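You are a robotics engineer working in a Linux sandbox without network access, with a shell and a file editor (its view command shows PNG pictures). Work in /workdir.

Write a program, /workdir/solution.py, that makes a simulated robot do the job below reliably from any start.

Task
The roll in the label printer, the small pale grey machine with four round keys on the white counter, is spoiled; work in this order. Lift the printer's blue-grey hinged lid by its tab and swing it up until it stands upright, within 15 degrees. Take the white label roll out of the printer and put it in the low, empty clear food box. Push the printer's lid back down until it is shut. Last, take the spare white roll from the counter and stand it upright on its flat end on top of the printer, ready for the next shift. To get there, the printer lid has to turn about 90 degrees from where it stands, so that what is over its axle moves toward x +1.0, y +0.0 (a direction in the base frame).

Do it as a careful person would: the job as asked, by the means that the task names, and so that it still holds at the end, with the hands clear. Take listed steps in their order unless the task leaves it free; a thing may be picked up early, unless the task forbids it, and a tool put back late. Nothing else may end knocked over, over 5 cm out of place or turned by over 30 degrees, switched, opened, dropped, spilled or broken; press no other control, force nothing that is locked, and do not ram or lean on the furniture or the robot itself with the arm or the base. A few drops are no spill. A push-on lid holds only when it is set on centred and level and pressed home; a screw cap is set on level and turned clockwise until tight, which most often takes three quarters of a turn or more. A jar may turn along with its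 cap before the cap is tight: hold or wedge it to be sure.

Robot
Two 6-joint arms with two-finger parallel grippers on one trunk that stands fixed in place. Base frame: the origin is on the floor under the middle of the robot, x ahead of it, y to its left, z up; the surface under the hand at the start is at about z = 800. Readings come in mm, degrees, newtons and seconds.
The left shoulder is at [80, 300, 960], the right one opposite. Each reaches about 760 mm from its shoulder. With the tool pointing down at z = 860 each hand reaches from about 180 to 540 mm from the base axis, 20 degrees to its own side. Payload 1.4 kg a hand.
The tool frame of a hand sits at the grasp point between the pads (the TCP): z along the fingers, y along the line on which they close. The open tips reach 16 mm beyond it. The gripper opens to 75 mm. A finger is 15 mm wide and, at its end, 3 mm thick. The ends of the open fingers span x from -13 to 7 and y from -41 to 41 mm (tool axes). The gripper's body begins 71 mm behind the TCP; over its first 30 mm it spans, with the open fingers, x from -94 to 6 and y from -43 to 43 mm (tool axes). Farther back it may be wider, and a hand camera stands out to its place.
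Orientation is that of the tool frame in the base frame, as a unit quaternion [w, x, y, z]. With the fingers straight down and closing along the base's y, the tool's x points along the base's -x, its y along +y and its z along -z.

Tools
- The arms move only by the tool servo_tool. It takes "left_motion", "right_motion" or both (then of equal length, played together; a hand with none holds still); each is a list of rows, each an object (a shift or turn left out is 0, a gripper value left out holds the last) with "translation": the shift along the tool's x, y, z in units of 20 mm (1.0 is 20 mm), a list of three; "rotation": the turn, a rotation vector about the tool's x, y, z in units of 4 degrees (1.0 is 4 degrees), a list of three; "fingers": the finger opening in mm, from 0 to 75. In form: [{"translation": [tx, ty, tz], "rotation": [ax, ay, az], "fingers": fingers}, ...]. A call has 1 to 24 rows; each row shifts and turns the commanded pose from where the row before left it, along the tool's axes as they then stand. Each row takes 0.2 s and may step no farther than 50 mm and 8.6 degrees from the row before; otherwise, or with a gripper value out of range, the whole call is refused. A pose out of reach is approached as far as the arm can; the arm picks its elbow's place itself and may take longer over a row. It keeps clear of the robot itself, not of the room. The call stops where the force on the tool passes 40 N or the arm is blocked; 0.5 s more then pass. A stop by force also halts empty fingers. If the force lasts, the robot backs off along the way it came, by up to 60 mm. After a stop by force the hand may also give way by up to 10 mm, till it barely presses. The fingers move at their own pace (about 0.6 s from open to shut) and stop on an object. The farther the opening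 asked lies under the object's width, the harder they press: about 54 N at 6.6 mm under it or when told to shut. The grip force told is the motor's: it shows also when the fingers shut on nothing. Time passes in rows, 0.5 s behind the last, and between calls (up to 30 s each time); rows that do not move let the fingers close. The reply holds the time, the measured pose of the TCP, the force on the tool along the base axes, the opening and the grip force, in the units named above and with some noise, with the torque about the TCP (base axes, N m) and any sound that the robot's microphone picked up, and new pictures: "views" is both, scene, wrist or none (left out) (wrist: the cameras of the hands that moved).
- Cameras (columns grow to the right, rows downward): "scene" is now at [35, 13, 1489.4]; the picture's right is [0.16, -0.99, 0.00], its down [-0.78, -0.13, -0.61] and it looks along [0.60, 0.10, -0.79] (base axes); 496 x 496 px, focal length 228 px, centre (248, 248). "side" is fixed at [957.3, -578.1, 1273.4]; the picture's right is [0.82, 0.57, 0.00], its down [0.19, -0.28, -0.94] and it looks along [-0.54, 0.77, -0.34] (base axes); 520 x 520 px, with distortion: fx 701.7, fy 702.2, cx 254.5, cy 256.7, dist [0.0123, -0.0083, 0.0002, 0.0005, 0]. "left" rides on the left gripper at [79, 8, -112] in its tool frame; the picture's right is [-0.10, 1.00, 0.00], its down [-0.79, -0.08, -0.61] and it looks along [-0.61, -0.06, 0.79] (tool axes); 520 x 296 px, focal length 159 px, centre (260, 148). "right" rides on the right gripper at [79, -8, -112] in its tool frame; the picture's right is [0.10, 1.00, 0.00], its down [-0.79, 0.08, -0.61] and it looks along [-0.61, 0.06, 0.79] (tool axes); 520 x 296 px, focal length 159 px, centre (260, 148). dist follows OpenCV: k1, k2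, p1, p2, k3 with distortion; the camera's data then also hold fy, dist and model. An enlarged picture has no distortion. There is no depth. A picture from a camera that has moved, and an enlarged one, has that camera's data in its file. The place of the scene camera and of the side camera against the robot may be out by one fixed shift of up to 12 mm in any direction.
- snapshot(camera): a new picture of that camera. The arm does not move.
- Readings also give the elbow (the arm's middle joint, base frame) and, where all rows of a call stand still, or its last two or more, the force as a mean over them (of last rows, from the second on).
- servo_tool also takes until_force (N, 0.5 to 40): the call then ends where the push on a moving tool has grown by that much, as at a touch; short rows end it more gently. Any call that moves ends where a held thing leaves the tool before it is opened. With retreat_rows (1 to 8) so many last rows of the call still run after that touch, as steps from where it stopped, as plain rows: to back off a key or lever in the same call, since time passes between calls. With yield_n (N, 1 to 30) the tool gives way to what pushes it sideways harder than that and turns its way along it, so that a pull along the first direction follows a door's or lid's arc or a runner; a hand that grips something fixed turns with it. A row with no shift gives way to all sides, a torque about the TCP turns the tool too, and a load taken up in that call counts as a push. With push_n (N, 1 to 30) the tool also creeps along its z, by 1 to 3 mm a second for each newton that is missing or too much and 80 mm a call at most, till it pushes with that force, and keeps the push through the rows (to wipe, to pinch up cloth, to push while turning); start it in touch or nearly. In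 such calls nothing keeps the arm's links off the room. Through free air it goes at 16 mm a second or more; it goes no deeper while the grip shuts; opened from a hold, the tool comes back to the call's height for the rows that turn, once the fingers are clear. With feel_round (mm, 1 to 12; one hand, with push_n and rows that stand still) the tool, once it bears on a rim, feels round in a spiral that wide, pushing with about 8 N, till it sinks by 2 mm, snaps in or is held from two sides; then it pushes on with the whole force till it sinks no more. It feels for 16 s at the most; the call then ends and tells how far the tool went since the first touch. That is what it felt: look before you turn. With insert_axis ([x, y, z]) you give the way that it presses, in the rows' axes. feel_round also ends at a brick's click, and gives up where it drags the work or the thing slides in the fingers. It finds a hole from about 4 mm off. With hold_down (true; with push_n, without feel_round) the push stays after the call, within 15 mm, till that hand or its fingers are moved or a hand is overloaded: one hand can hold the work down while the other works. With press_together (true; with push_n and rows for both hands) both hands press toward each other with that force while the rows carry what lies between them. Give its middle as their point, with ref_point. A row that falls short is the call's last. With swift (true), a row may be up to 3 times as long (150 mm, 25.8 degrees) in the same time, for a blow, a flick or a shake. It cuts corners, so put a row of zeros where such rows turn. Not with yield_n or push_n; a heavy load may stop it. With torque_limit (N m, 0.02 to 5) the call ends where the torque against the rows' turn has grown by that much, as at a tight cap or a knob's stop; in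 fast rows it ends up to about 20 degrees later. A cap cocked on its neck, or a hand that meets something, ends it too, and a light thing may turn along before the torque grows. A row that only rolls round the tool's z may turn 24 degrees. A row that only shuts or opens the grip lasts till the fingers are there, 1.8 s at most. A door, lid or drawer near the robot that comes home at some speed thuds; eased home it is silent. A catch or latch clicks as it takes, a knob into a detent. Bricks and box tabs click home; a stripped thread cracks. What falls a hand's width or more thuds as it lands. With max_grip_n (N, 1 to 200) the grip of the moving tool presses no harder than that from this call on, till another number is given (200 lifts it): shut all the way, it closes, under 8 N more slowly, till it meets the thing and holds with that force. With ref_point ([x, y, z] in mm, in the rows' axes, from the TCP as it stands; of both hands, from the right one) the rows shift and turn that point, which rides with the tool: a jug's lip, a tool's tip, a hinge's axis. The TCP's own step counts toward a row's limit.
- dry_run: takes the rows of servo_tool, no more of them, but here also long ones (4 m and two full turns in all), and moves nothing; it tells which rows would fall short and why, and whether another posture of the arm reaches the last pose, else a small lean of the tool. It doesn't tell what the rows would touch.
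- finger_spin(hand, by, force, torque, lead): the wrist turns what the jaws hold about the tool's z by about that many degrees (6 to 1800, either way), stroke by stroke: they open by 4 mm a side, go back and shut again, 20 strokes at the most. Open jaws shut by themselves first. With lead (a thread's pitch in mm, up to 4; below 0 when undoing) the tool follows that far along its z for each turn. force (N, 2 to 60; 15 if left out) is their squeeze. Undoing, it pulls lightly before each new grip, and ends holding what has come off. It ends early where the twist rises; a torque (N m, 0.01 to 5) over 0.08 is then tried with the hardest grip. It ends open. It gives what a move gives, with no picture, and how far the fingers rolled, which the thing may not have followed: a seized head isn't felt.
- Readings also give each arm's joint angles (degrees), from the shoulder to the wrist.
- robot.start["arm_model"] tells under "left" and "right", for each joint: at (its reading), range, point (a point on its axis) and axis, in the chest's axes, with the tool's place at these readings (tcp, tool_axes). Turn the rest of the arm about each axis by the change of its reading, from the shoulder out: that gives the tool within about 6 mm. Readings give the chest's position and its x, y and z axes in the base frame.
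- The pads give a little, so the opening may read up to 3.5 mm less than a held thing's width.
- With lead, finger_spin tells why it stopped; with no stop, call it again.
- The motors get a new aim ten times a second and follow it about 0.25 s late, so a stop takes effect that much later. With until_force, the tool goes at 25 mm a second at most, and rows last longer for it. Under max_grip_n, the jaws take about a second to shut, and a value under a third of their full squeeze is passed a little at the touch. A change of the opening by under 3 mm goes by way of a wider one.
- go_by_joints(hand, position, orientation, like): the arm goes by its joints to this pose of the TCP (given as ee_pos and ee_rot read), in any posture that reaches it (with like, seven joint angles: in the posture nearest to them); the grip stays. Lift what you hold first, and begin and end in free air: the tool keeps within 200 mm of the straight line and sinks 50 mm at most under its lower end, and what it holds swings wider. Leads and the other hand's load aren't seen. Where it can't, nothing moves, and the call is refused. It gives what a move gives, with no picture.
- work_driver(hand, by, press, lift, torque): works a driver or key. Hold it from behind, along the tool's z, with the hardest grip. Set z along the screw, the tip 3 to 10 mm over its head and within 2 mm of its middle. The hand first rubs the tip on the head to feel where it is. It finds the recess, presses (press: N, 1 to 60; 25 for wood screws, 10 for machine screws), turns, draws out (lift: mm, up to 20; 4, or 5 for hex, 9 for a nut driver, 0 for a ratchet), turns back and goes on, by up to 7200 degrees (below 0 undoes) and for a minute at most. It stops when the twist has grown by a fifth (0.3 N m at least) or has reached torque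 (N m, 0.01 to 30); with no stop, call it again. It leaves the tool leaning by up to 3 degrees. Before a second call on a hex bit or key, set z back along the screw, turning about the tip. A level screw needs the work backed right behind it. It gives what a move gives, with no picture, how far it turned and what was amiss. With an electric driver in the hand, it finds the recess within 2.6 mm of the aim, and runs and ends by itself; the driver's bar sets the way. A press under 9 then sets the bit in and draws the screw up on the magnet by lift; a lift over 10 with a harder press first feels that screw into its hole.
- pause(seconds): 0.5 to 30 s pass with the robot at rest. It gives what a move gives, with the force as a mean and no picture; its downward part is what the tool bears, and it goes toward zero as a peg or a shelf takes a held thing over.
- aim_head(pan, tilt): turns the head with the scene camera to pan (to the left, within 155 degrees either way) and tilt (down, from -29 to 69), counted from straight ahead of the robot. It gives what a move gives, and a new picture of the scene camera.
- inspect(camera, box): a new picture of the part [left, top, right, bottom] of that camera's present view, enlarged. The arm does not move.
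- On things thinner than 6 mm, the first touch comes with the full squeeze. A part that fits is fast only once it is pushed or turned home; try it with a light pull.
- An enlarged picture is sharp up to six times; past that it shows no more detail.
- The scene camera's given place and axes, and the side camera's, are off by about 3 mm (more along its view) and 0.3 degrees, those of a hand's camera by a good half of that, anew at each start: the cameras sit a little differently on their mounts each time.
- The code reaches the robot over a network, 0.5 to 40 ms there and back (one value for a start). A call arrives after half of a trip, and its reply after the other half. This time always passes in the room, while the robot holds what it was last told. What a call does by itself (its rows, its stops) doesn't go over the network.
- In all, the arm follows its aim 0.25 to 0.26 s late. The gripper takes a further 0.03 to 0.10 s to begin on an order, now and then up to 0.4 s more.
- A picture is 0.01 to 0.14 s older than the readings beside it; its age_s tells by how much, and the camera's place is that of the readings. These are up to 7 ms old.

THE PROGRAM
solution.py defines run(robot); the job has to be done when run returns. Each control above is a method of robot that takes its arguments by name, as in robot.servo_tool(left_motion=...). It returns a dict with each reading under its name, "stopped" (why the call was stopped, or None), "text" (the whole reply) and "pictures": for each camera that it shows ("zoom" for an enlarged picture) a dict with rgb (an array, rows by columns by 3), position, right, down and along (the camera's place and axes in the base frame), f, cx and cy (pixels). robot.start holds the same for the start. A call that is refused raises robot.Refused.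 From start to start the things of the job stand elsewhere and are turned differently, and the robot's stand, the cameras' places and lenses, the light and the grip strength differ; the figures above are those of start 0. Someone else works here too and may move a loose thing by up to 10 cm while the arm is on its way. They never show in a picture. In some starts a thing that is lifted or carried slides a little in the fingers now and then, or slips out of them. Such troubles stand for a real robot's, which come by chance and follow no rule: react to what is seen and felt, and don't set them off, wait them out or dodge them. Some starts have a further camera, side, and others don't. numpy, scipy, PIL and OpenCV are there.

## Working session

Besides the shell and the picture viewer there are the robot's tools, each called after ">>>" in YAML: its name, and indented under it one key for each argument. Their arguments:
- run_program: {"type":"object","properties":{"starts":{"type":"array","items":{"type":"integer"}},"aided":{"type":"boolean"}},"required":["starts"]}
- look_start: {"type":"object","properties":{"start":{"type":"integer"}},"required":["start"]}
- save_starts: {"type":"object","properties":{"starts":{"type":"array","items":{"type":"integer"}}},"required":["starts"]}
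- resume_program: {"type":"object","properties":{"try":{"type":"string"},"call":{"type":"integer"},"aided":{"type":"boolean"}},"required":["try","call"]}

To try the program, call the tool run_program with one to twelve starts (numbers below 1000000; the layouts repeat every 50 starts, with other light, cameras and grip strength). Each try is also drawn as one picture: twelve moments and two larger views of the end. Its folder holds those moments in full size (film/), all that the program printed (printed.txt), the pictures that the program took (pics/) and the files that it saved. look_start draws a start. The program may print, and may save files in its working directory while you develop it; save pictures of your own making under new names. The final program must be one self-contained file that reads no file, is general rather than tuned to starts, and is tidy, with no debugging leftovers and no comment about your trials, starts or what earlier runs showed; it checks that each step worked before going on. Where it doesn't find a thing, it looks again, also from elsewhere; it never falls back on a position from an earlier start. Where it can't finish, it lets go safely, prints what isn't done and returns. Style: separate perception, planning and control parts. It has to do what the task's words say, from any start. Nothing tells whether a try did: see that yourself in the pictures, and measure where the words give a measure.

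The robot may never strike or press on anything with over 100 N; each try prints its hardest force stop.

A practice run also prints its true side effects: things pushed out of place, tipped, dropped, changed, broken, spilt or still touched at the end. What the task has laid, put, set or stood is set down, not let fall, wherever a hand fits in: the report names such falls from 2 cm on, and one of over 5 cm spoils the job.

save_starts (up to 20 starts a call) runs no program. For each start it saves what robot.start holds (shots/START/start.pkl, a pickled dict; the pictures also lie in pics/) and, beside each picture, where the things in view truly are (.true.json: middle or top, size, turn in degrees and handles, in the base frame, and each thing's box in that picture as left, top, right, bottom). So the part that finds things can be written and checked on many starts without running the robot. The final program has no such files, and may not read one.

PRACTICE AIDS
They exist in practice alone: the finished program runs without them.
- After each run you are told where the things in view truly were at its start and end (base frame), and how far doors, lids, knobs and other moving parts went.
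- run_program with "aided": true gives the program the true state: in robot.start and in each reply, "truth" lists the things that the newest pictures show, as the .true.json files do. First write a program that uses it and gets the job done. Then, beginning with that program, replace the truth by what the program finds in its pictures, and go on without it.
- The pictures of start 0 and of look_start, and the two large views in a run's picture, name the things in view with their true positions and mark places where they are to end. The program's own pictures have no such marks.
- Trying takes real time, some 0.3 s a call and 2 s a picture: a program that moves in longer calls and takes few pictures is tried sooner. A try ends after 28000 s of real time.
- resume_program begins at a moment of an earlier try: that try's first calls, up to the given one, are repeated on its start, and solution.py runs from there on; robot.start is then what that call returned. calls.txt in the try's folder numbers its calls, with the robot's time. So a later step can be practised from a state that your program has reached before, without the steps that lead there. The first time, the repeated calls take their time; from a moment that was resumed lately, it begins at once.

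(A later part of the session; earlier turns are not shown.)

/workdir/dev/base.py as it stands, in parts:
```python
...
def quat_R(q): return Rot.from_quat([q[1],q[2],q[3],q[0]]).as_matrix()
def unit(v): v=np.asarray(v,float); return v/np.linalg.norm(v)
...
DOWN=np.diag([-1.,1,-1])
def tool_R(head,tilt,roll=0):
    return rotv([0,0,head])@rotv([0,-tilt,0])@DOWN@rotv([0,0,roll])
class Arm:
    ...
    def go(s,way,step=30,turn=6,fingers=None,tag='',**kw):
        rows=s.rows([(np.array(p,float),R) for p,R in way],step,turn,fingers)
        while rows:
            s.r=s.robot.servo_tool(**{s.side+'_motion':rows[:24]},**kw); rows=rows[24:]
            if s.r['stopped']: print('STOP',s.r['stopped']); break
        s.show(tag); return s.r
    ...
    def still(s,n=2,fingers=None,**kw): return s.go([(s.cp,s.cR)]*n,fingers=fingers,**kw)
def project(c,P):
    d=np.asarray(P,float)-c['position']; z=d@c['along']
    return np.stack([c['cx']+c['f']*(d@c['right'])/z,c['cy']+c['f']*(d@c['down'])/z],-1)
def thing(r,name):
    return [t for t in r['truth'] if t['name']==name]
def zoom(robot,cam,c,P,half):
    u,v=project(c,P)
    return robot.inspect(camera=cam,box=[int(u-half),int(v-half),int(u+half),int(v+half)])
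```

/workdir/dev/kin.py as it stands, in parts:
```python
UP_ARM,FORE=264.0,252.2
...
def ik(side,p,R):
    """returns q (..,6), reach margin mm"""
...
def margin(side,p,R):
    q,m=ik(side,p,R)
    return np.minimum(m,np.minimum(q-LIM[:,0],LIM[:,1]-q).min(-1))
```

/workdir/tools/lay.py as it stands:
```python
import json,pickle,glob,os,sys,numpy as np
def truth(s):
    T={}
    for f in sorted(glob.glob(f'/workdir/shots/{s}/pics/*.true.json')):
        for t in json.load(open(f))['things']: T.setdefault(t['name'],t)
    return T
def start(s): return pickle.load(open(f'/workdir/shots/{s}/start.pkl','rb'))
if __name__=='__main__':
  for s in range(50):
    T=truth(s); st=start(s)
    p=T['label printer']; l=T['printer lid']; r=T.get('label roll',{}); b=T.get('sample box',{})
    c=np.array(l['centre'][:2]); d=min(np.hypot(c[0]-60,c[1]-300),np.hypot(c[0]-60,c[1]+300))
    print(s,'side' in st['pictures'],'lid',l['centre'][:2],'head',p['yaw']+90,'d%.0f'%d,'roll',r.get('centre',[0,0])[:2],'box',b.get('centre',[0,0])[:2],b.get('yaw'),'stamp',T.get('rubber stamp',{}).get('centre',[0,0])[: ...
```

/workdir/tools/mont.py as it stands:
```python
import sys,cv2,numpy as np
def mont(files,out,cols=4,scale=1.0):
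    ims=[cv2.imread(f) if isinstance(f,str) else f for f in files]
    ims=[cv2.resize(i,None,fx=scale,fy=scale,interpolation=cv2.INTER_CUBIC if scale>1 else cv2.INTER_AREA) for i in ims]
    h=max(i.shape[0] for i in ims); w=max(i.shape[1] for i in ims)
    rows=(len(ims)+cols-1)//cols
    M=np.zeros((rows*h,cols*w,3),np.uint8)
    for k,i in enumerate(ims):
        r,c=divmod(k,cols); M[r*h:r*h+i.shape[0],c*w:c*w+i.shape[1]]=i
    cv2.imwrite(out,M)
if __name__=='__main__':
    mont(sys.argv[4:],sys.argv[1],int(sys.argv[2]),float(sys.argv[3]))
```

View /workdir/view/a.png

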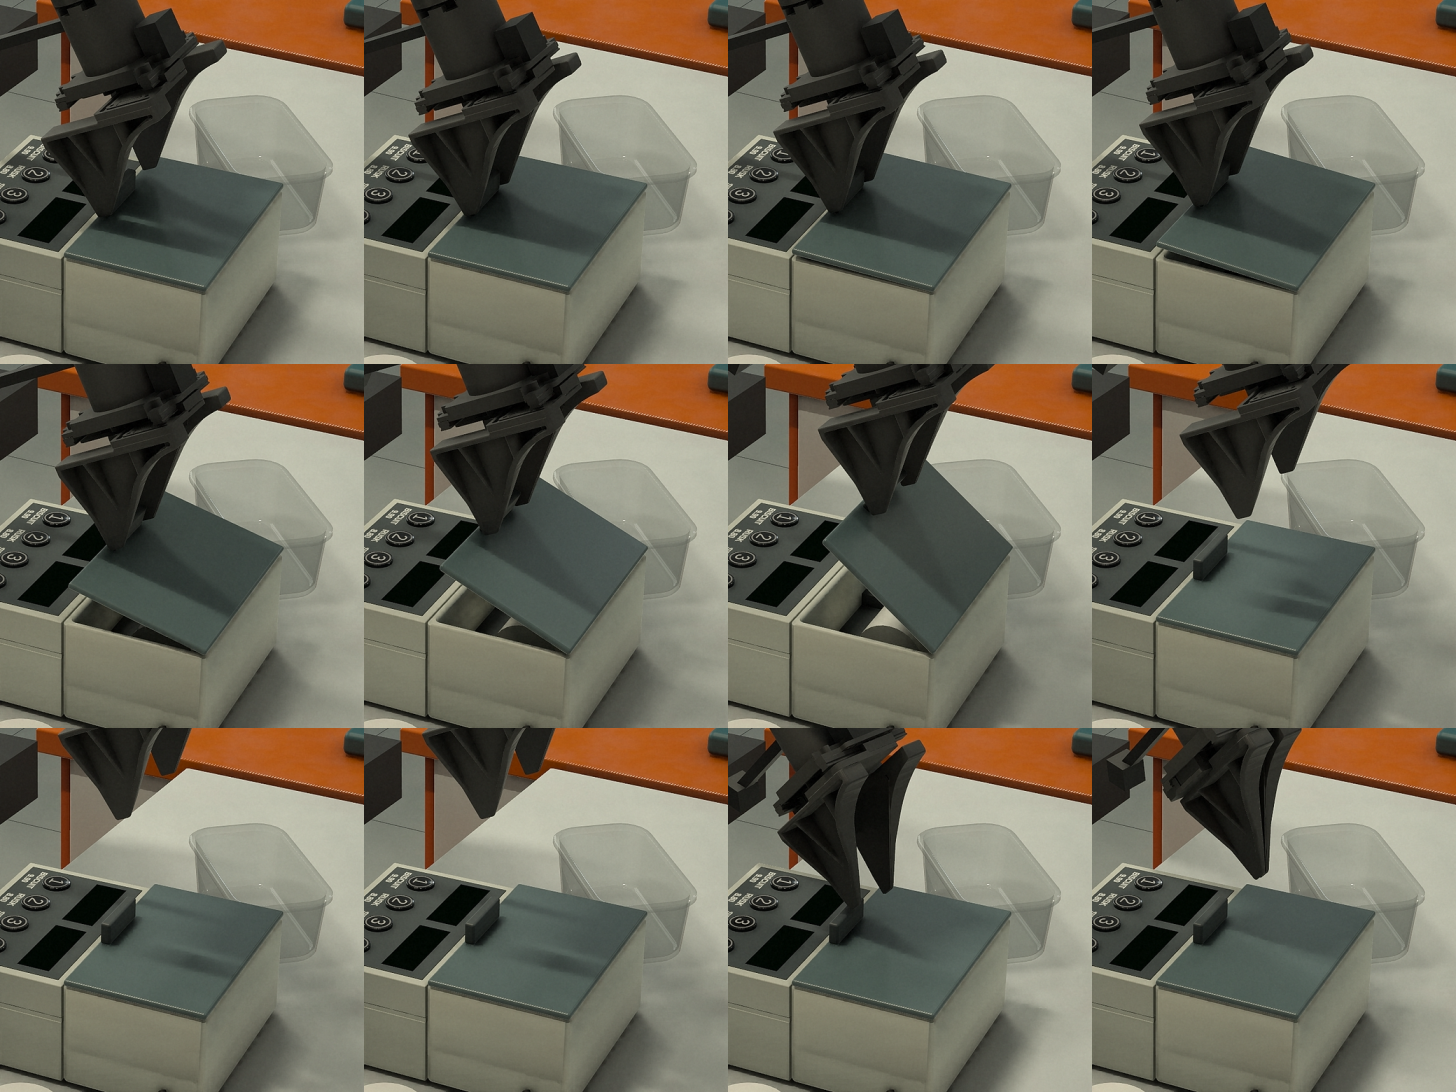

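```bash
cd /workdir; cat > tools/util.py <<'E'
import sys,json,glob,os,pickle
sys.path.insert(0,'/workdir/tools')
import numpy as np, cv2
from mont import mont
from lay import truth,start
def load(f):
    f=f.replace('.png','').replace('.json','')
    c={k:(np.array(v) if isinstance(v,list) else v) for k,v in json.load(open(f+'.json')).items()}
    c['rgb']=cv2.imread(f+'.png')[...,::-1].copy(); return c
def grid(im,a,b,k,step=10):
    for x in range(int(np.ceil(a[0]/step))*step,int(a[-1]),step):
        u=int((x-a[0])*k); cv2.line(im,(u,0),(u,14),(0,0,255),1); 
        if x%(2*step)==0: cv2.putText(im,str(x),(u-10,26),0,.4,(0,0,255))
    for y in range(int(np.ceil(b[0]/step))*step,int(b[-1]),step):
        v=int((y-b[0])*k); cv2.line(im,(0,v),(14,v),(0,0,255),1)
        if y%(2*step)==0: cv2.putText(im,str(y),(16,v+4),0,.4,(0,0,255))
E
cat > /tmp/t.py <<'E'
exec(open('/workdir/tools/util.py').read()); exec(open('/workdir/dev/base.py').read())
print({(c,tuple(sorted(p))) for s in range(50) for c,p in start(s)['pictures'].items()})
print([int(start(s)['pictures']['left']['f']) for s in range(50)]); print({(c,p['rgb'].shape) for s in range(50) for c,p in start(s)['pictures'].items()})
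print({k:start(0)['pictures']['left'][k] for k in ('f',)}, [ (s,np.round(quat_R(start(s)['left_ee_rot']).T@(start(s)['pictures']['left']['position']-start(s)['left_ee_pos'])).tolist(), np.round(quat_R(start(s)['left_ee_rot']).T@(start(s)['pictures']['left']['along']),2).tolist()) for s in range(6)])
c=load('/workdir/runs/004_start4/pics/011_zoom')
k=4; a=np.arange(-260,20,1/k); b=np.arange(-110,110,1/k); A,B=np.meshgrid(a,b)
uv=project(c,np.stack([601+A,20-B,885+0*A],-1)).astype(np.float32)
im=cv2.remap(c['rgb'],uv[...,0]-.5,uv[...,1]-.5,cv2.INTER_CUBIC)[...,::-1].copy(); grid(im,a,b,k)
cv2.imwrite('/workdir/view/a.png',im)
E
python3 /tmp/t.py
```

```text
{('scene', ('age_s', 'along', 'cx', 'cy', 'down', 'f', 'position', 'rgb', 'right')), ('right', ('age_s', 'along', 'cx', 'cy', 'down', 'f', 'position', 'rgb', 'right')), ('left', ('age_s', 'along', 'cx', 'cy', 'down', 'f', 'position', 'rgb', 'right')), ('side', ('age_s', 'along', 'cx', 'cy', 'dist', 'down', 'f', 'fy', 'model', 'position', 'rgb', 'right'))}
[158, 158, 158, 158, 158, 158, 158, 158, 158, 158, 158, 158, 158, 158, 158, 158, 158, 158, 158, 158, 158, 158, 158, 158, 158, 158, 158, 158, 158, 158, 158, 158, 158, 158, 158, 158, 158, 158, 158, 158, 158, 158, 158, 158, 158, 158, 158, 158, 158, 158]
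{('left', (296, 520, 3)), ('scene', (496, 496, 3)), ('side', (520, 520, 3)), ('right', (296, 520, 3))}
{'f': 158.7} [(0, [79.0, 7.0, -113.0], [-0.61, -0.06, 0.79]), (1, [80.0, 8.0, -113.0], [-0.61, -0.06, 0.79]), (2, [80.0, 8.0, -113.0], [-0.61, -0.06, 0.79]), (3, [79.0, 9.0, -113.0], [-0.61, -0.06, 0.79]), (4, [79.0, 8.0, -113.0], [-0.61, -0.06, 0.79]), (5, [79.0, 7.0, -113.0], [-0.61, -0.06, 0.79])]
```

View /workdir/view/a.png

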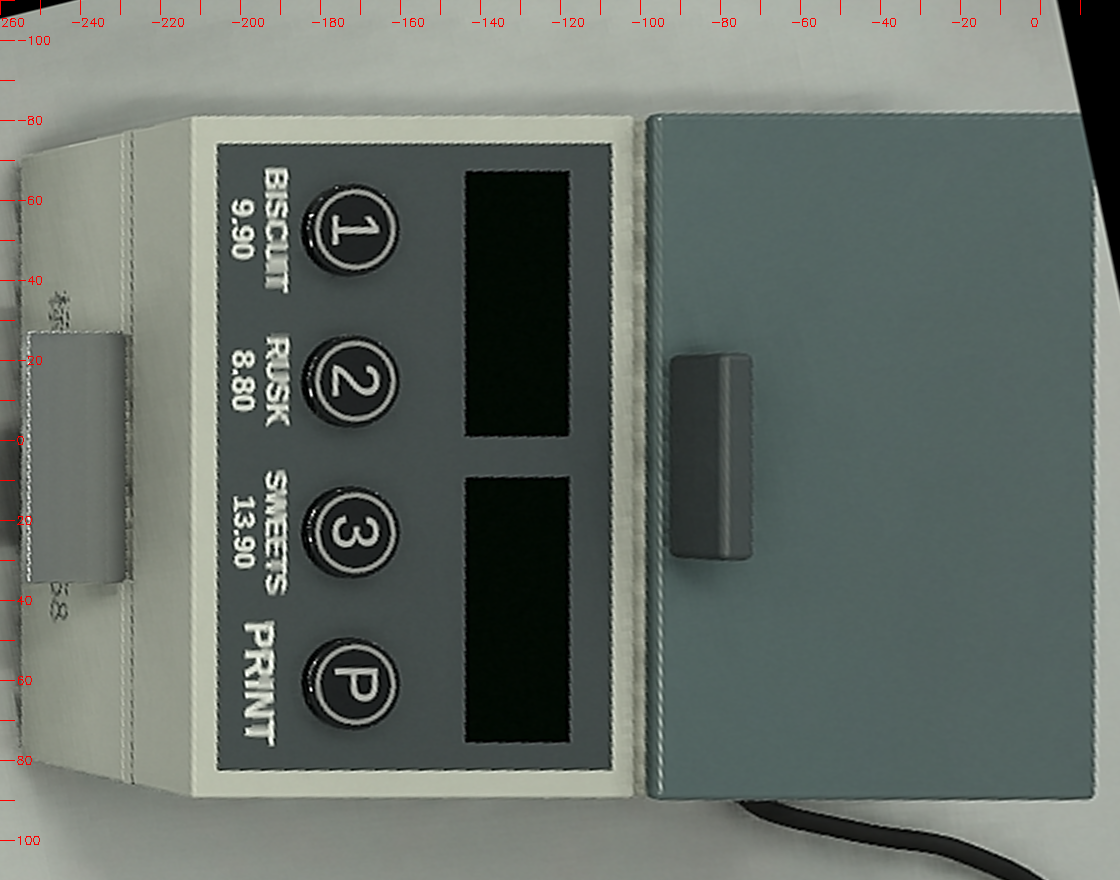

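```bash
cd /workdir; cat >> dev/kin.py <<'E'
def fk(side,q):
    sg=1 if side=='left' else -1
    q=np.radians(q); az=-sg*q[0]; rad=np.array([np.cos(az),np.sin(az),0]); n=np.array([-np.sin(az),np.cos(az),0]); up=np.array([0,0,1.])
    d=lambda a: np.sin(a)*rad+np.cos(a)*up
    pitch=q[1]+q[2]+q[3]
    W=np.array([60,300*sg,960])+20*rad+UP_ARM*d(q[1])+FORE*d(q[1]+q[2]-np.radians(13.76))+74*d(pitch)
    b=sg*(q[4]-np.pi/2); z=np.cos(b)*d(pitch)+np.sin(b)*n
    a6=d(pitch+np.pi/2); r=-sg*q[5]; x=np.cos(r)*a6+np.sin(r)*np.cross(z,a6)
    return W+166.4*z+44*x,np.stack([x,np.cross(z,x),z],1)
def joint_way(a,p,R):
    q0=ik(a.side,a.cp,a.cR)[0]; q1=ik(a.side,np.array(p,float),R)[0]; n=max(1,int(np.abs(q1-q0).max()/4))
    return [fk(a.side,q0+(q1-q0)*k/n) for k in range(1,n)]+[(np.array(p,float),R)]
E
cat > dev/e4.py <<'E'
def run(robot):
    s=robot.start
    A={'left':Arm(robot,'left'),'right':Arm(robot,'right')}
    lid=thing(s,'printer lid')[0]; piv=np.array(lid['pivot']); ax=unit(lid['axis']); u=np.cross(ax,[0,0,1])
    mid=piv-150*u
    out=[]; rng=np.random.default_rng(1)
    for side,sg in (('left',1),('right',-1)):
        A[side].go([([397,300*sg,990],DOWN),([330,380*sg,1040],tool_R(10*sg,15))])
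    r=zoom(robot,'scene',s['pictures']['scene'],piv-110*u,48); out.append(('scene',r['pictures']['zoom'],None))
    for side,sg in (('left',1),('right',-1)):
        a=A[side]; n=0
        while n<16:
            R=tool_R(rng.uniform(-80,40)*sg,rng.uniform(5,65),rng.uniform(-90,90))
            p=mid+[rng.uniform(-220,100),rng.uniform(-100,250)*sg,rng.uniform(70,170)]
            if margin(side,p,R)<8: continue
            cam=p+R@[79,8*sg,-112]; d=R.T@(mid-cam)
            if cam[2]<990 or d[2]<0 or not(-0.55<d[0]/d[2]<-0.1) or abs(d[1]/d[2])>0.6 or np.linalg.norm(d)>330 or np.linalg.norm(d)<150: continue
            way=joint_way(a,p,R)
            if min(min(w[0][2],(w[0]+w[1]@[87,0,-123])[2]) for w in way)<945 or min(w[0][1]*sg for w in way)<-150: continue
            a.go(way,step=40,turn=8); r=a.still(1)
            z=robot.inspect(camera=side,box=[80,0,440,204])['pictures']['zoom']
            out.append((side,z,{k:v for k,v in r.items() if k.startswith(side)},a.cp,a.cR)); n+=1
        a.go(joint_way(a,[330,380*sg,1040],tool_R(10*sg,15)))
    pickle.dump((lid,out),open('cal.pkl','wb'))
E
cat dev/base.py dev/kin.py dev/e4.py > solution.py
cat > /tmp/t.py <<'E'
exec(open('/workdir/tools/util.py').read()); exec(open('/workdir/dev/base.py').read()); exec(open('/workdir/dev/kin.py').read())
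q=np.array([10,20,70,30,70,50.])
for side in('left','right'): print(ik(side,*fk(side,q)))
np.set_printoptions(precision=2)
out=[]
for s in range(50):
    T=truth(s); l=T['printer lid']; piv=np.array(l['pivot']); h=np.radians(T['label printer']['yaw']+90); M=np.array([[np.cos(h),np.sin(h),0],[-np.sin(h),np.cos(h),0],[0,0,1]])
    out.append([M@(np.array(x)-piv) for x in (l['handles'][0],l['centre'],T['label printer']['centre'],T['biscuit price key']['centre'],T['rusk price key']['centre'],T['print key']['centre'])])
print(np.mean(out,0))
E
python3 /tmp/t.py
```

```text
(array([10., 20., 70., 30., 70., 50.]), np.float64(60.89704122516076))
(array([10., 20., 70., 30., 70., 50.]), np.float64(60.89704122516076))
[[-103.99   -0.03   13.  ]
 [ -59.     -0.02    1.  ]
 [-123.46   -0.06  -45.98]
 [-183.03   56.06   -1.  ]
 [-183.02   18.65   -1.  ]
 [-183.05  -56.35   -1.  ]]
```

>>> run_program:
  starts: [9,3]
  aided: true

```text
start 9: the program ran to its end; ended at 143 s after 106 calls; force stops 0; side effects: none; picture: runs/007_start9/film.png
truly, at the start (base frame, mm): printer lid middle [491.0, 62.0, 889.0], turned to -0.0 degrees (shut 0.0, open 105.0); sample box middle [473.0, 274.0, 830.0], turned -49.0 degrees; label roll middle [472.0, -134.0, 829.0], turned -149.0 degrees; label printer middle [427.0, 58.0, 842.0], turned -87.0 degrees; ink pad middle [550.0, -280.0, 808.0], turned -90.0 degrees; biscuit price key middle [364.0, 111.0, 887.0], slid to -0.0 (shut 0.0, open 2.0); rusk price key middle [366.0, 74.0, 887.0], slid to -0.0 (shut 0.0, open 2.0); rubber stamp middle [550.0, -140.0, 839.0], turned -90.0 degrees; shop scale tare button middle [646.0, 310.0, 864.0], slid to -0.0 (shut 0.0, open 2.0); sweets price key middle [368.0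, 36.0, 887.0], slid to -0.0 (shut 0.0, open 2.0); old price card middle [647.0, -290.0, 800.0], turned -90.0 degrees; left counter drawer middle [470.0, 210.0, 645.0], slid to 0.0 (shut 0.0, open 380.0); print key middle [370.0, -1.0, 887.0], slid to -0.0 (shut 0.0, open 2.0); right counter drawer middle [470.0, -470.0, 645.0], slid to 0.0 (shut 0.0, open 380.0); empty roll core middle [625.0, -95.0, 808.0], turned -150.0 degrees; sweets scoop middle [720.0, -290.0, 821.0], turned -90.0 degrees
truly, at the end (base frame, mm): printer lid middle [491.0, 62.0, 889.0], turned to -0.0 degrees (shut 0.0, open 105.0); sample box middle [473.0, 274.0, 830.0], turned -49.0 degrees; label roll middle [472.0, -134.0, 829.0], turned -149.0 degrees; label printer middle [427.0, 58.0, 842.0], turned -87.0 degrees; biscuit price key middle [364.0, 111.0, 887.0], slid to -0.0 (shut 0.0, open 2.0); ink pad middle [550.0, -280.0, 808.0], turned -90.0 degrees; rusk price key middle [366.0, 74.0, 887.0], slid to -0.0 (shut 0.0, open 2.0); shop scale tare button middle [646.0, 310.0, 864.0], slid to -0.0 (shut 0.0, open 2.0); microfibre cloth middle [471.0, -631.0, 803.0], its own corners [[305.0, -461.0, 803.0], [303.0, -785.0, 804.0], [626.0, -793.0, 803.0], [628.0, -470.0, 805.0]], 100% lying open; sweets price key middle [368.0, 36.0, 887.0], slid to -0.0 (shut 0.0, open 2.0); rubber stamp middle [550.0, -140.0, 839.0], turned -90.0 degrees; print key middle [370.0, -1.0, 887.0], slid to -0.0 (shut 0.0, open 2.0); old price card middle [647.0, -290.0, 800.0], turned -90.0 degrees; scan key middle [465.0, 710.0, 829.0], slid to -0.0 (shut 0.0, open 2.0); right counter drawer middle [470.0, -470.0, 645.0], slid to 0.0 (shut 0.0, open 380.0); price checker middle [480.0, 710.0, 814.0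], turned -90.0 degrees
truly, parts that move: printer lid turns from 0 (shut) to 105 (open) degrees: -0 at the start, -0 to -0 on the way, -0 at the end; biscuit price key slides from 0 (shut) to 2 (open) mm: -0 at the start, -0 to -0 on the way, -0 at the end; rusk price key slides from 0 (shut) to 2 (open) mm: -0 at the start, -0 to -0 on the way, -0 at the end; shop scale tare button slides from 0 (shut) to 2 (open) mm: -0 at the start, -0 to -0 on the way, -0 at the end; sweets price key slides from 0 (shut) to 2 (open) mm: -0 at the start, -0 to -0 on the way, -0 at the end; left counter drawer slides from 0 (shut) to 380 (open) mm: 0 at the start, 0 to 0 on the way, 0 at the end; print key slides from 0 (shut) to 2 (open) mm: -0 at the start, -0 to -0 on the way, -0 at the end; right counter drawer slides from 0 (shut) to 380 (open) mm: 0 at the start, 0 to 0 on the way, 0 at the end
7, -1.2] T [0.02, 0.07, 0.08] w 75.0 0.0 q [73.6, 25.0, 0.0, 70.6, 56.3, 118.9, 17.9]
 right t 121.7 cmd [ 251.8  116.  1014.5] got [ 252.9  113.4 1016.4] err [ 1.1 -2.6  1.9] [0.3 0.2 0.6] F [-0.3, -5.0, -1.5] T [-0.02, 0.05, 0.07] w 75.0 0.1 q [73.6, 25.0, 0.0, 70.6, 56.3, 118.8, 18.0]
 right t 123.8 cmd [315.8  84.6 988.3] got [315.2  84.2 990.9] err [-0.6 -0.4  2.6] [ 0.3 -0.4 -0.3] F [-5.0, -4.9, -3.5] T [-0.03, -0.02, -0.11] w 75.0 0.1 q [55.0, 38.3, 0.0, 50.5, 72.9, 84.0, -7.9]
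 right t 124.5 cmd [315.8  84.6 988.3] got [315.3  84.2 991.1] err [-0.5 -0.4  2.8] [ 0.3 -0.4 -0.3] F [-3.5, -4.8, -2.2] T [0.01, -0.04, -0.06] w 75.0 0.0 q [55.0, 38.3, 0.0, 50.5, 72.9, 84.0, -7.9]
 right t 126.7 cmd [445.3 -75.1 998.8] got [445.  -76.3 995.4] err [-0.3 -1.2 -3.4] [-0.4  0.6 -0.1] F [7.8, 4.1, 3.4] T [-0.04, 0.1, -0.09] w 75.0 0.1 q [27.8, 21.0, 0.0, 78.2, 54.5, 73.4, -43.9]
 right t 127.4 cmd [445.3 -75.1 998.8] got [444.9 -76.2 995.2] err [-0.4 -1.1 -3.6] [-0.5  0.7 -0.1] F [4.5, 2.1, 2.2] T [-0.02, 0.07, -0.05] w 75.0 0.0 q [27.8, 21.0, 0.0, 78.2, 54.5, 73.4, -43.9]
 right t 129.3 cmd [288.3   2.9 987.8] got [290.4   4.2 983.9] err [ 2.1  1.3 -3.9] [ 0.3  0.2 -0.3] F [5.5, 5.9, 2.9] T [0.1, 0.02, 0.02] w 75.0 0.0 q [56.1, 17.5, 0.0, 83.1, 66.7, 85.0, -56.4]
 right t 130.1 cmd [288.3   2.9 987.8] got [290.4   4.2 984. ] err [ 2.1  1.3 -3.8] [ 0.4  0.3 -0.3] F [2.5, 4.1, 1.7] T [0.03, 0.03, -0.01] w 75.0 0.0 q [56.1, 17.5, 0.0, 83.1, 66.7, 84.9, -56.4]
 right t 131.6 cmd [ 344.4   33.  1031.5] got [ 343.4   32.2 1031.2] err [-1.  -0.8 -0.3] [-0.5 -0.2  0.3] F [-4.2, -5.3, -3.5] T [-0.01, -0.09, 0.01] w 75.0 0.1 q [49.5, 22.2, 0.0, 67.6, 64.8, 80.8, -36.6]
 right t 132.3 cmd [ 344.4   33.  1031.5] got [ 343.8   32.9 1031.7] err [-0.6 -0.1  0.2] [-0.3 -0.3  0.3] F [-3.4, -3.7, -3.6] T [-0.03, -0.05, 0.03] w 75.0 0.1 q [49.4, 22.3, 0.0, 67.4, 64.7, 80.8, -36.6]
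 right t 135.8 cmd [ 355.9  -70.7 1030. ] got [ 356.3  -70.8 1028. ] err [ 0.4 -0.1 -2. ] [0.1 0.8 0. ] F [1.4, -1.3, -1.0] T [0.04, 0.04, 0.03] w 75.0 0.1 q [54.3, -14.4, 0.0, 130.2, 6.4, 118.2, -47.0]
 right t 136.6 cmd [ 355.9  -70.7 1030. ] got [ 356.3  -70.9 1027.9] err [ 0.4 -0.2 -2.1] [0.1 0.8 0. ] F [2.0, 2.6, 0.5] T [0.05, 0.08, -0.01] w 75.0 0.1 q [54.3, -14.4, 0.0, 130.2, 6.4, 118.2, -47.0]
 right t 142.9 cmd [ 330. -380. 1040.] got [ 329.2 -380.4 1038.8] err [-0.8 -0.4 -1.2] [-0.4 -0.1  0.5] F [-5.3, 3.1, -6.0] T [-0.07, -0.05, -0.01] w 75.0 0.1 q [-16.4, -1.0, 0.0, 91.3, 74.6, 88.6, -6.7]

start 3: the program ran to its end; ended at 160 s after 108 calls; force stops 0; side effects: none; picture: runs/007_start3/film.png
truly, at the start (base frame, mm): printer lid middle [546.0, -5.0, 889.0], turned to -0.0 degrees (shut 0.0, open 105.0); sample box middle [561.0, 231.0, 830.0], turned 74.0 degrees; label roll middle [519.0, -187.0, 829.0], turned -152.0 degrees; label printer middle [482.0, -6.0, 842.0], turned -89.0 degrees; ink pad middle [600.0, -330.0, 808.0], turned -90.0 degrees; rubber stamp middle [600.0, -190.0, 839.0], turned -90.0 degrees; print key middle [423.0, -64.0, 887.0], slid to -0.0 (shut 0.0, open 2.0); biscuit price key middle [421.0, 48.0, 887.0], slid to -0.0 (shut 0.0, open 2.0); sweets price key middle [422.0, -27.0, 887.0], slid to -0.0 (shut 0.0, open 2.0); rusk price key middle [422.0, 11.0, 887.0], slid to -0.0 (shut 0.0, open 2.0); shop scale tare button middle [696.0, 260.0, 864.0], slid to -0.0 (shut 0.0, open 2.0); left counter drawer middle [520.0, 160.0, 645.0], slid to 0.0 (shut 0.0, open 380.0); old price card middle [697.0, -340.0, 800.0], turned -90.0 degrees; empty roll core middle [674.0, -145.0, 808.0], turned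 -135.0 degrees; right counter drawer middle [520.0, -520.0, 645.0], slid to 0.0 (shut 0.0, open 380.0); label printer cord middle [700.0, -113.0, 820.0]
truly, at the end (base frame, mm): printer lid middle [546.0, -5.0, 889.0], turned to -0.0 degrees (shut 0.0, open 105.0); sample box middle [561.0, 231.0, 830.0], turned 74.0 degrees; label roll middle [519.0, -187.0, 829.0], turned -152.0 degrees; label printer middle [482.0, -6.0, 842.0], turned -89.0 degrees; ink pad middle [600.0, -330.0, 808.0], turned -90.0 degrees; print key middle [423.0, -64.0, 887.0], slid to -0.0 (shut 0.0, open 2.0); biscuit price key middle [421.0, 48.0, 887.0], slid to -0.0 (shut 0.0, open 2.0); rubber stamp middle [600.0, -190.0, 839.0], turned -90.0 degrees; sweets price key middle [422.0, -27.0, 887.0], slid to -0.0 (shut 0.0, open 2.0); scan key middle [515.0, 660.0, 829.0], slid to -0.0 (shut 0.0, open 2.0); price checker middle [530.0, 660.0, 814.0], turned -90.0 degrees; rusk price key middle [422.0, 11.0, 887.0], slid to -0.0 (shut 0.0, open 2.0); shop scale tare button middle [696.0, 260.0, 864.0], slid to -0.0 (shut 0.0, open 2.0); microfibre cloth middle [521.0, -681.0, 803.0], its own corners [[355.0, -511.0, 803.0], [353.0, -835.0, 804.0], [676.0, -843.0, 803.0], [678.0, -520.0, 805.0]], 100% lying open; old price card middle [697.0, -340.0, 800.0], turned -90.0 degrees
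truly, parts that move: printer lid turns from 0 (shut) to 105 (open) degrees: -0 at the start, -0 to -0 on the way, -0 at the end; print key slides from 0 (shut) to 2 (open) mm: -0 at the start, -0 to -0 on the way, -0 at the end; biscuit price key slides from 0 (shut) to 2 (open) mm: -0 at the start, -0 to -0 on the way, -0 at the end; sweets price key slides from 0 (shut) to 2 (open) mm: -0 at the start, -0 to -0 on the way, -0 at the end; rusk price key slides from 0 (shut) to 2 (open) mm: -0 at the start, -0 to -0 on the way, -0 at the end; shop scale tare button slides from 0 (shut) to 2 (open) mm: -0 at the start, -0 to -0 on the way, -0 at the end; left counter drawer slides from 0 (shut) to 380 (open) mm: 0 at the start, 0 to 0 on the way, 0 at the end; right counter drawer slides from 0 (shut) to 380 (open) mm: 0 at the start, 0 to 0 on the way, 0 at the end
01, 0.11] w 75.1 0.0 q [63.2, 15.1, 0.0, 85.1, 47.1, 114.0, 8.2]
 right t 126.0 cmd [ 306.6   54.  1014.5] got [ 307.3   53.5 1015. ] err [ 0.7 -0.5  0.5] [ 0.2 -0.1  0.1] F [-0.7, -4.4, -2.5] T [0.04, 0.0, 0.06] w 75.1 0.0 q [63.3, 15.1, 0.0, 85.1, 47.1, 114.0, 8.2]
 right t 128.1 cmd [370.6  22.6 988.3] got [371.1  21.6 989.5] err [ 0.5 -1.   1.2] [-0.2 -0.3 -0.4] F [-8.3, -7.6, -4.9] T [0.04, -0.09, -0.09] w 75.1 0.0 q [44.4, 35.2, 0.0, 55.8, 72.3, 81.1, -18.0]
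 right t 128.8 cmd [370.6  22.6 988.3] got [371.3  21.5 989.6] err [ 0.7 -1.1  1.3] [-0.1 -0.4 -0.5] F [-4.6, -3.2, -2.6] T [0.01, -0.06, -0.03] w 75.1 0.1 q [44.4, 35.1, 0.0, 55.8, 72.3, 81.1, -18.0]
 right t 131.0 cmd [ 500.1 -137.1  998.8] got [ 501.3 -137.6  994.2] err [ 1.2 -0.5 -4.6] [-0.6  0.8 -0.7] F [7.1, 1.5, 2.4] T [-0.08, 0.07, -0.12] w 75.1 0.0 q [17.1, 29.5, 0.0, 65.8, 61.8, 69.2, -53.6]
 right t 131.7 cmd [ 500.1 -137.1  998.8] got [ 501.5 -138.   994.1] err [ 1.4 -0.9 -4.7] [-0.6  0.8 -0.8] F [5.4, 1.7, 0.9] T [-0.04, 0.06, -0.04] w 75.1 0.0 q [17.0, 29.5, 0.0, 65.8, 61.8, 69.2, -53.6]
 right t 140.5 cmd [ 310.7  -74.9 1033.2] got [ 310.7  -74.1 1032.2] err [-0.   0.8 -1. ] [-0.3  0.4  0.2] F [2.2, 0.1, 1.0] T [-0.04, 0.02, 0.1] w 75.1 0.1 q [47.8, -24.6, 0.0, 128.0, 33.7, 115.9, 104.6]
 right t 141.2 cmd [ 310.7  -74.9 1033.2] got [ 310.8  -74.1 1032.2] err [ 0.1  0.8 -1. ] [-0.5  0.4  0.3] F [1.8, 0.9, 1.2] T [-0.02, 0.04, 0.09] w 75.1 0.0 q [47.8, -24.6, 0.0, 128.0, 33.6, 115.9, 104.6]
 right t 150.9 cmd [343.1 -59.2 987.8] got [341.3 -60.2 988.1] err [-1.8 -1.   0.3] [-0.  -0.1 -0.3] F [-6.8, -5.4, -3.4] T [0.03, -0.05, -0.02] w 75.1 0.1 q [43.5, 14.2, 0.0, 86.2, 68.2, 82.8, -69.0]
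 right t 151.6 cmd [343.1 -59.2 987.8] got [341.7 -60.1 988.5] err [-1.4 -0.9  0.7] [-0.  -0.1 -0.3] F [-3.7, -1.9, -3.2] T [0.01, -0.04, -0.08] w 75.1 0.0 q [43.5, 14.2, 0.0, 86.1, 68.2, 82.8, -68.9]
 right t 153.1 cmd [ 399.2  -29.  1031.5] got [ 396.3  -30.6 1031.9] err [-2.9 -1.6  0.4] [-0.6 -0.2  0.4] F [0.4, 0.5, 0.8] T [-0.1, 0.0, 0.01] w 75.1 0.0 q [37.6, 21.8, 0.0, 67.6, 67.4, 76.0, -47.7]
 right t 153.8 cmd [ 399.2  -29.  1031.5] got [ 396.5  -30.7 1031.9] err [-2.7 -1.7  0.4] [-0.6 -0.2  0.4] F [-2.3, -2.9, -1.2] T [-0.11, -0.03, -0.02] w 75.1 0.1 q [37.5, 21.9, 0.0, 67.6, 67.4, 76.1, -47.7]
 right t 160.1 cmd [ 330. -380. 1040.] got [ 333.7 -379.6 1039. ] err [ 3.7  0.4 -1. ] [ 0.3 -0.2  0.6] F [2.9, -0.4, 0.4] T [0.0, -0.07, 0.01] w 75.1 0.1 q [-16.5, -0.1, 0.0, 90.4, 74.6, 87.8, -6.7]
```

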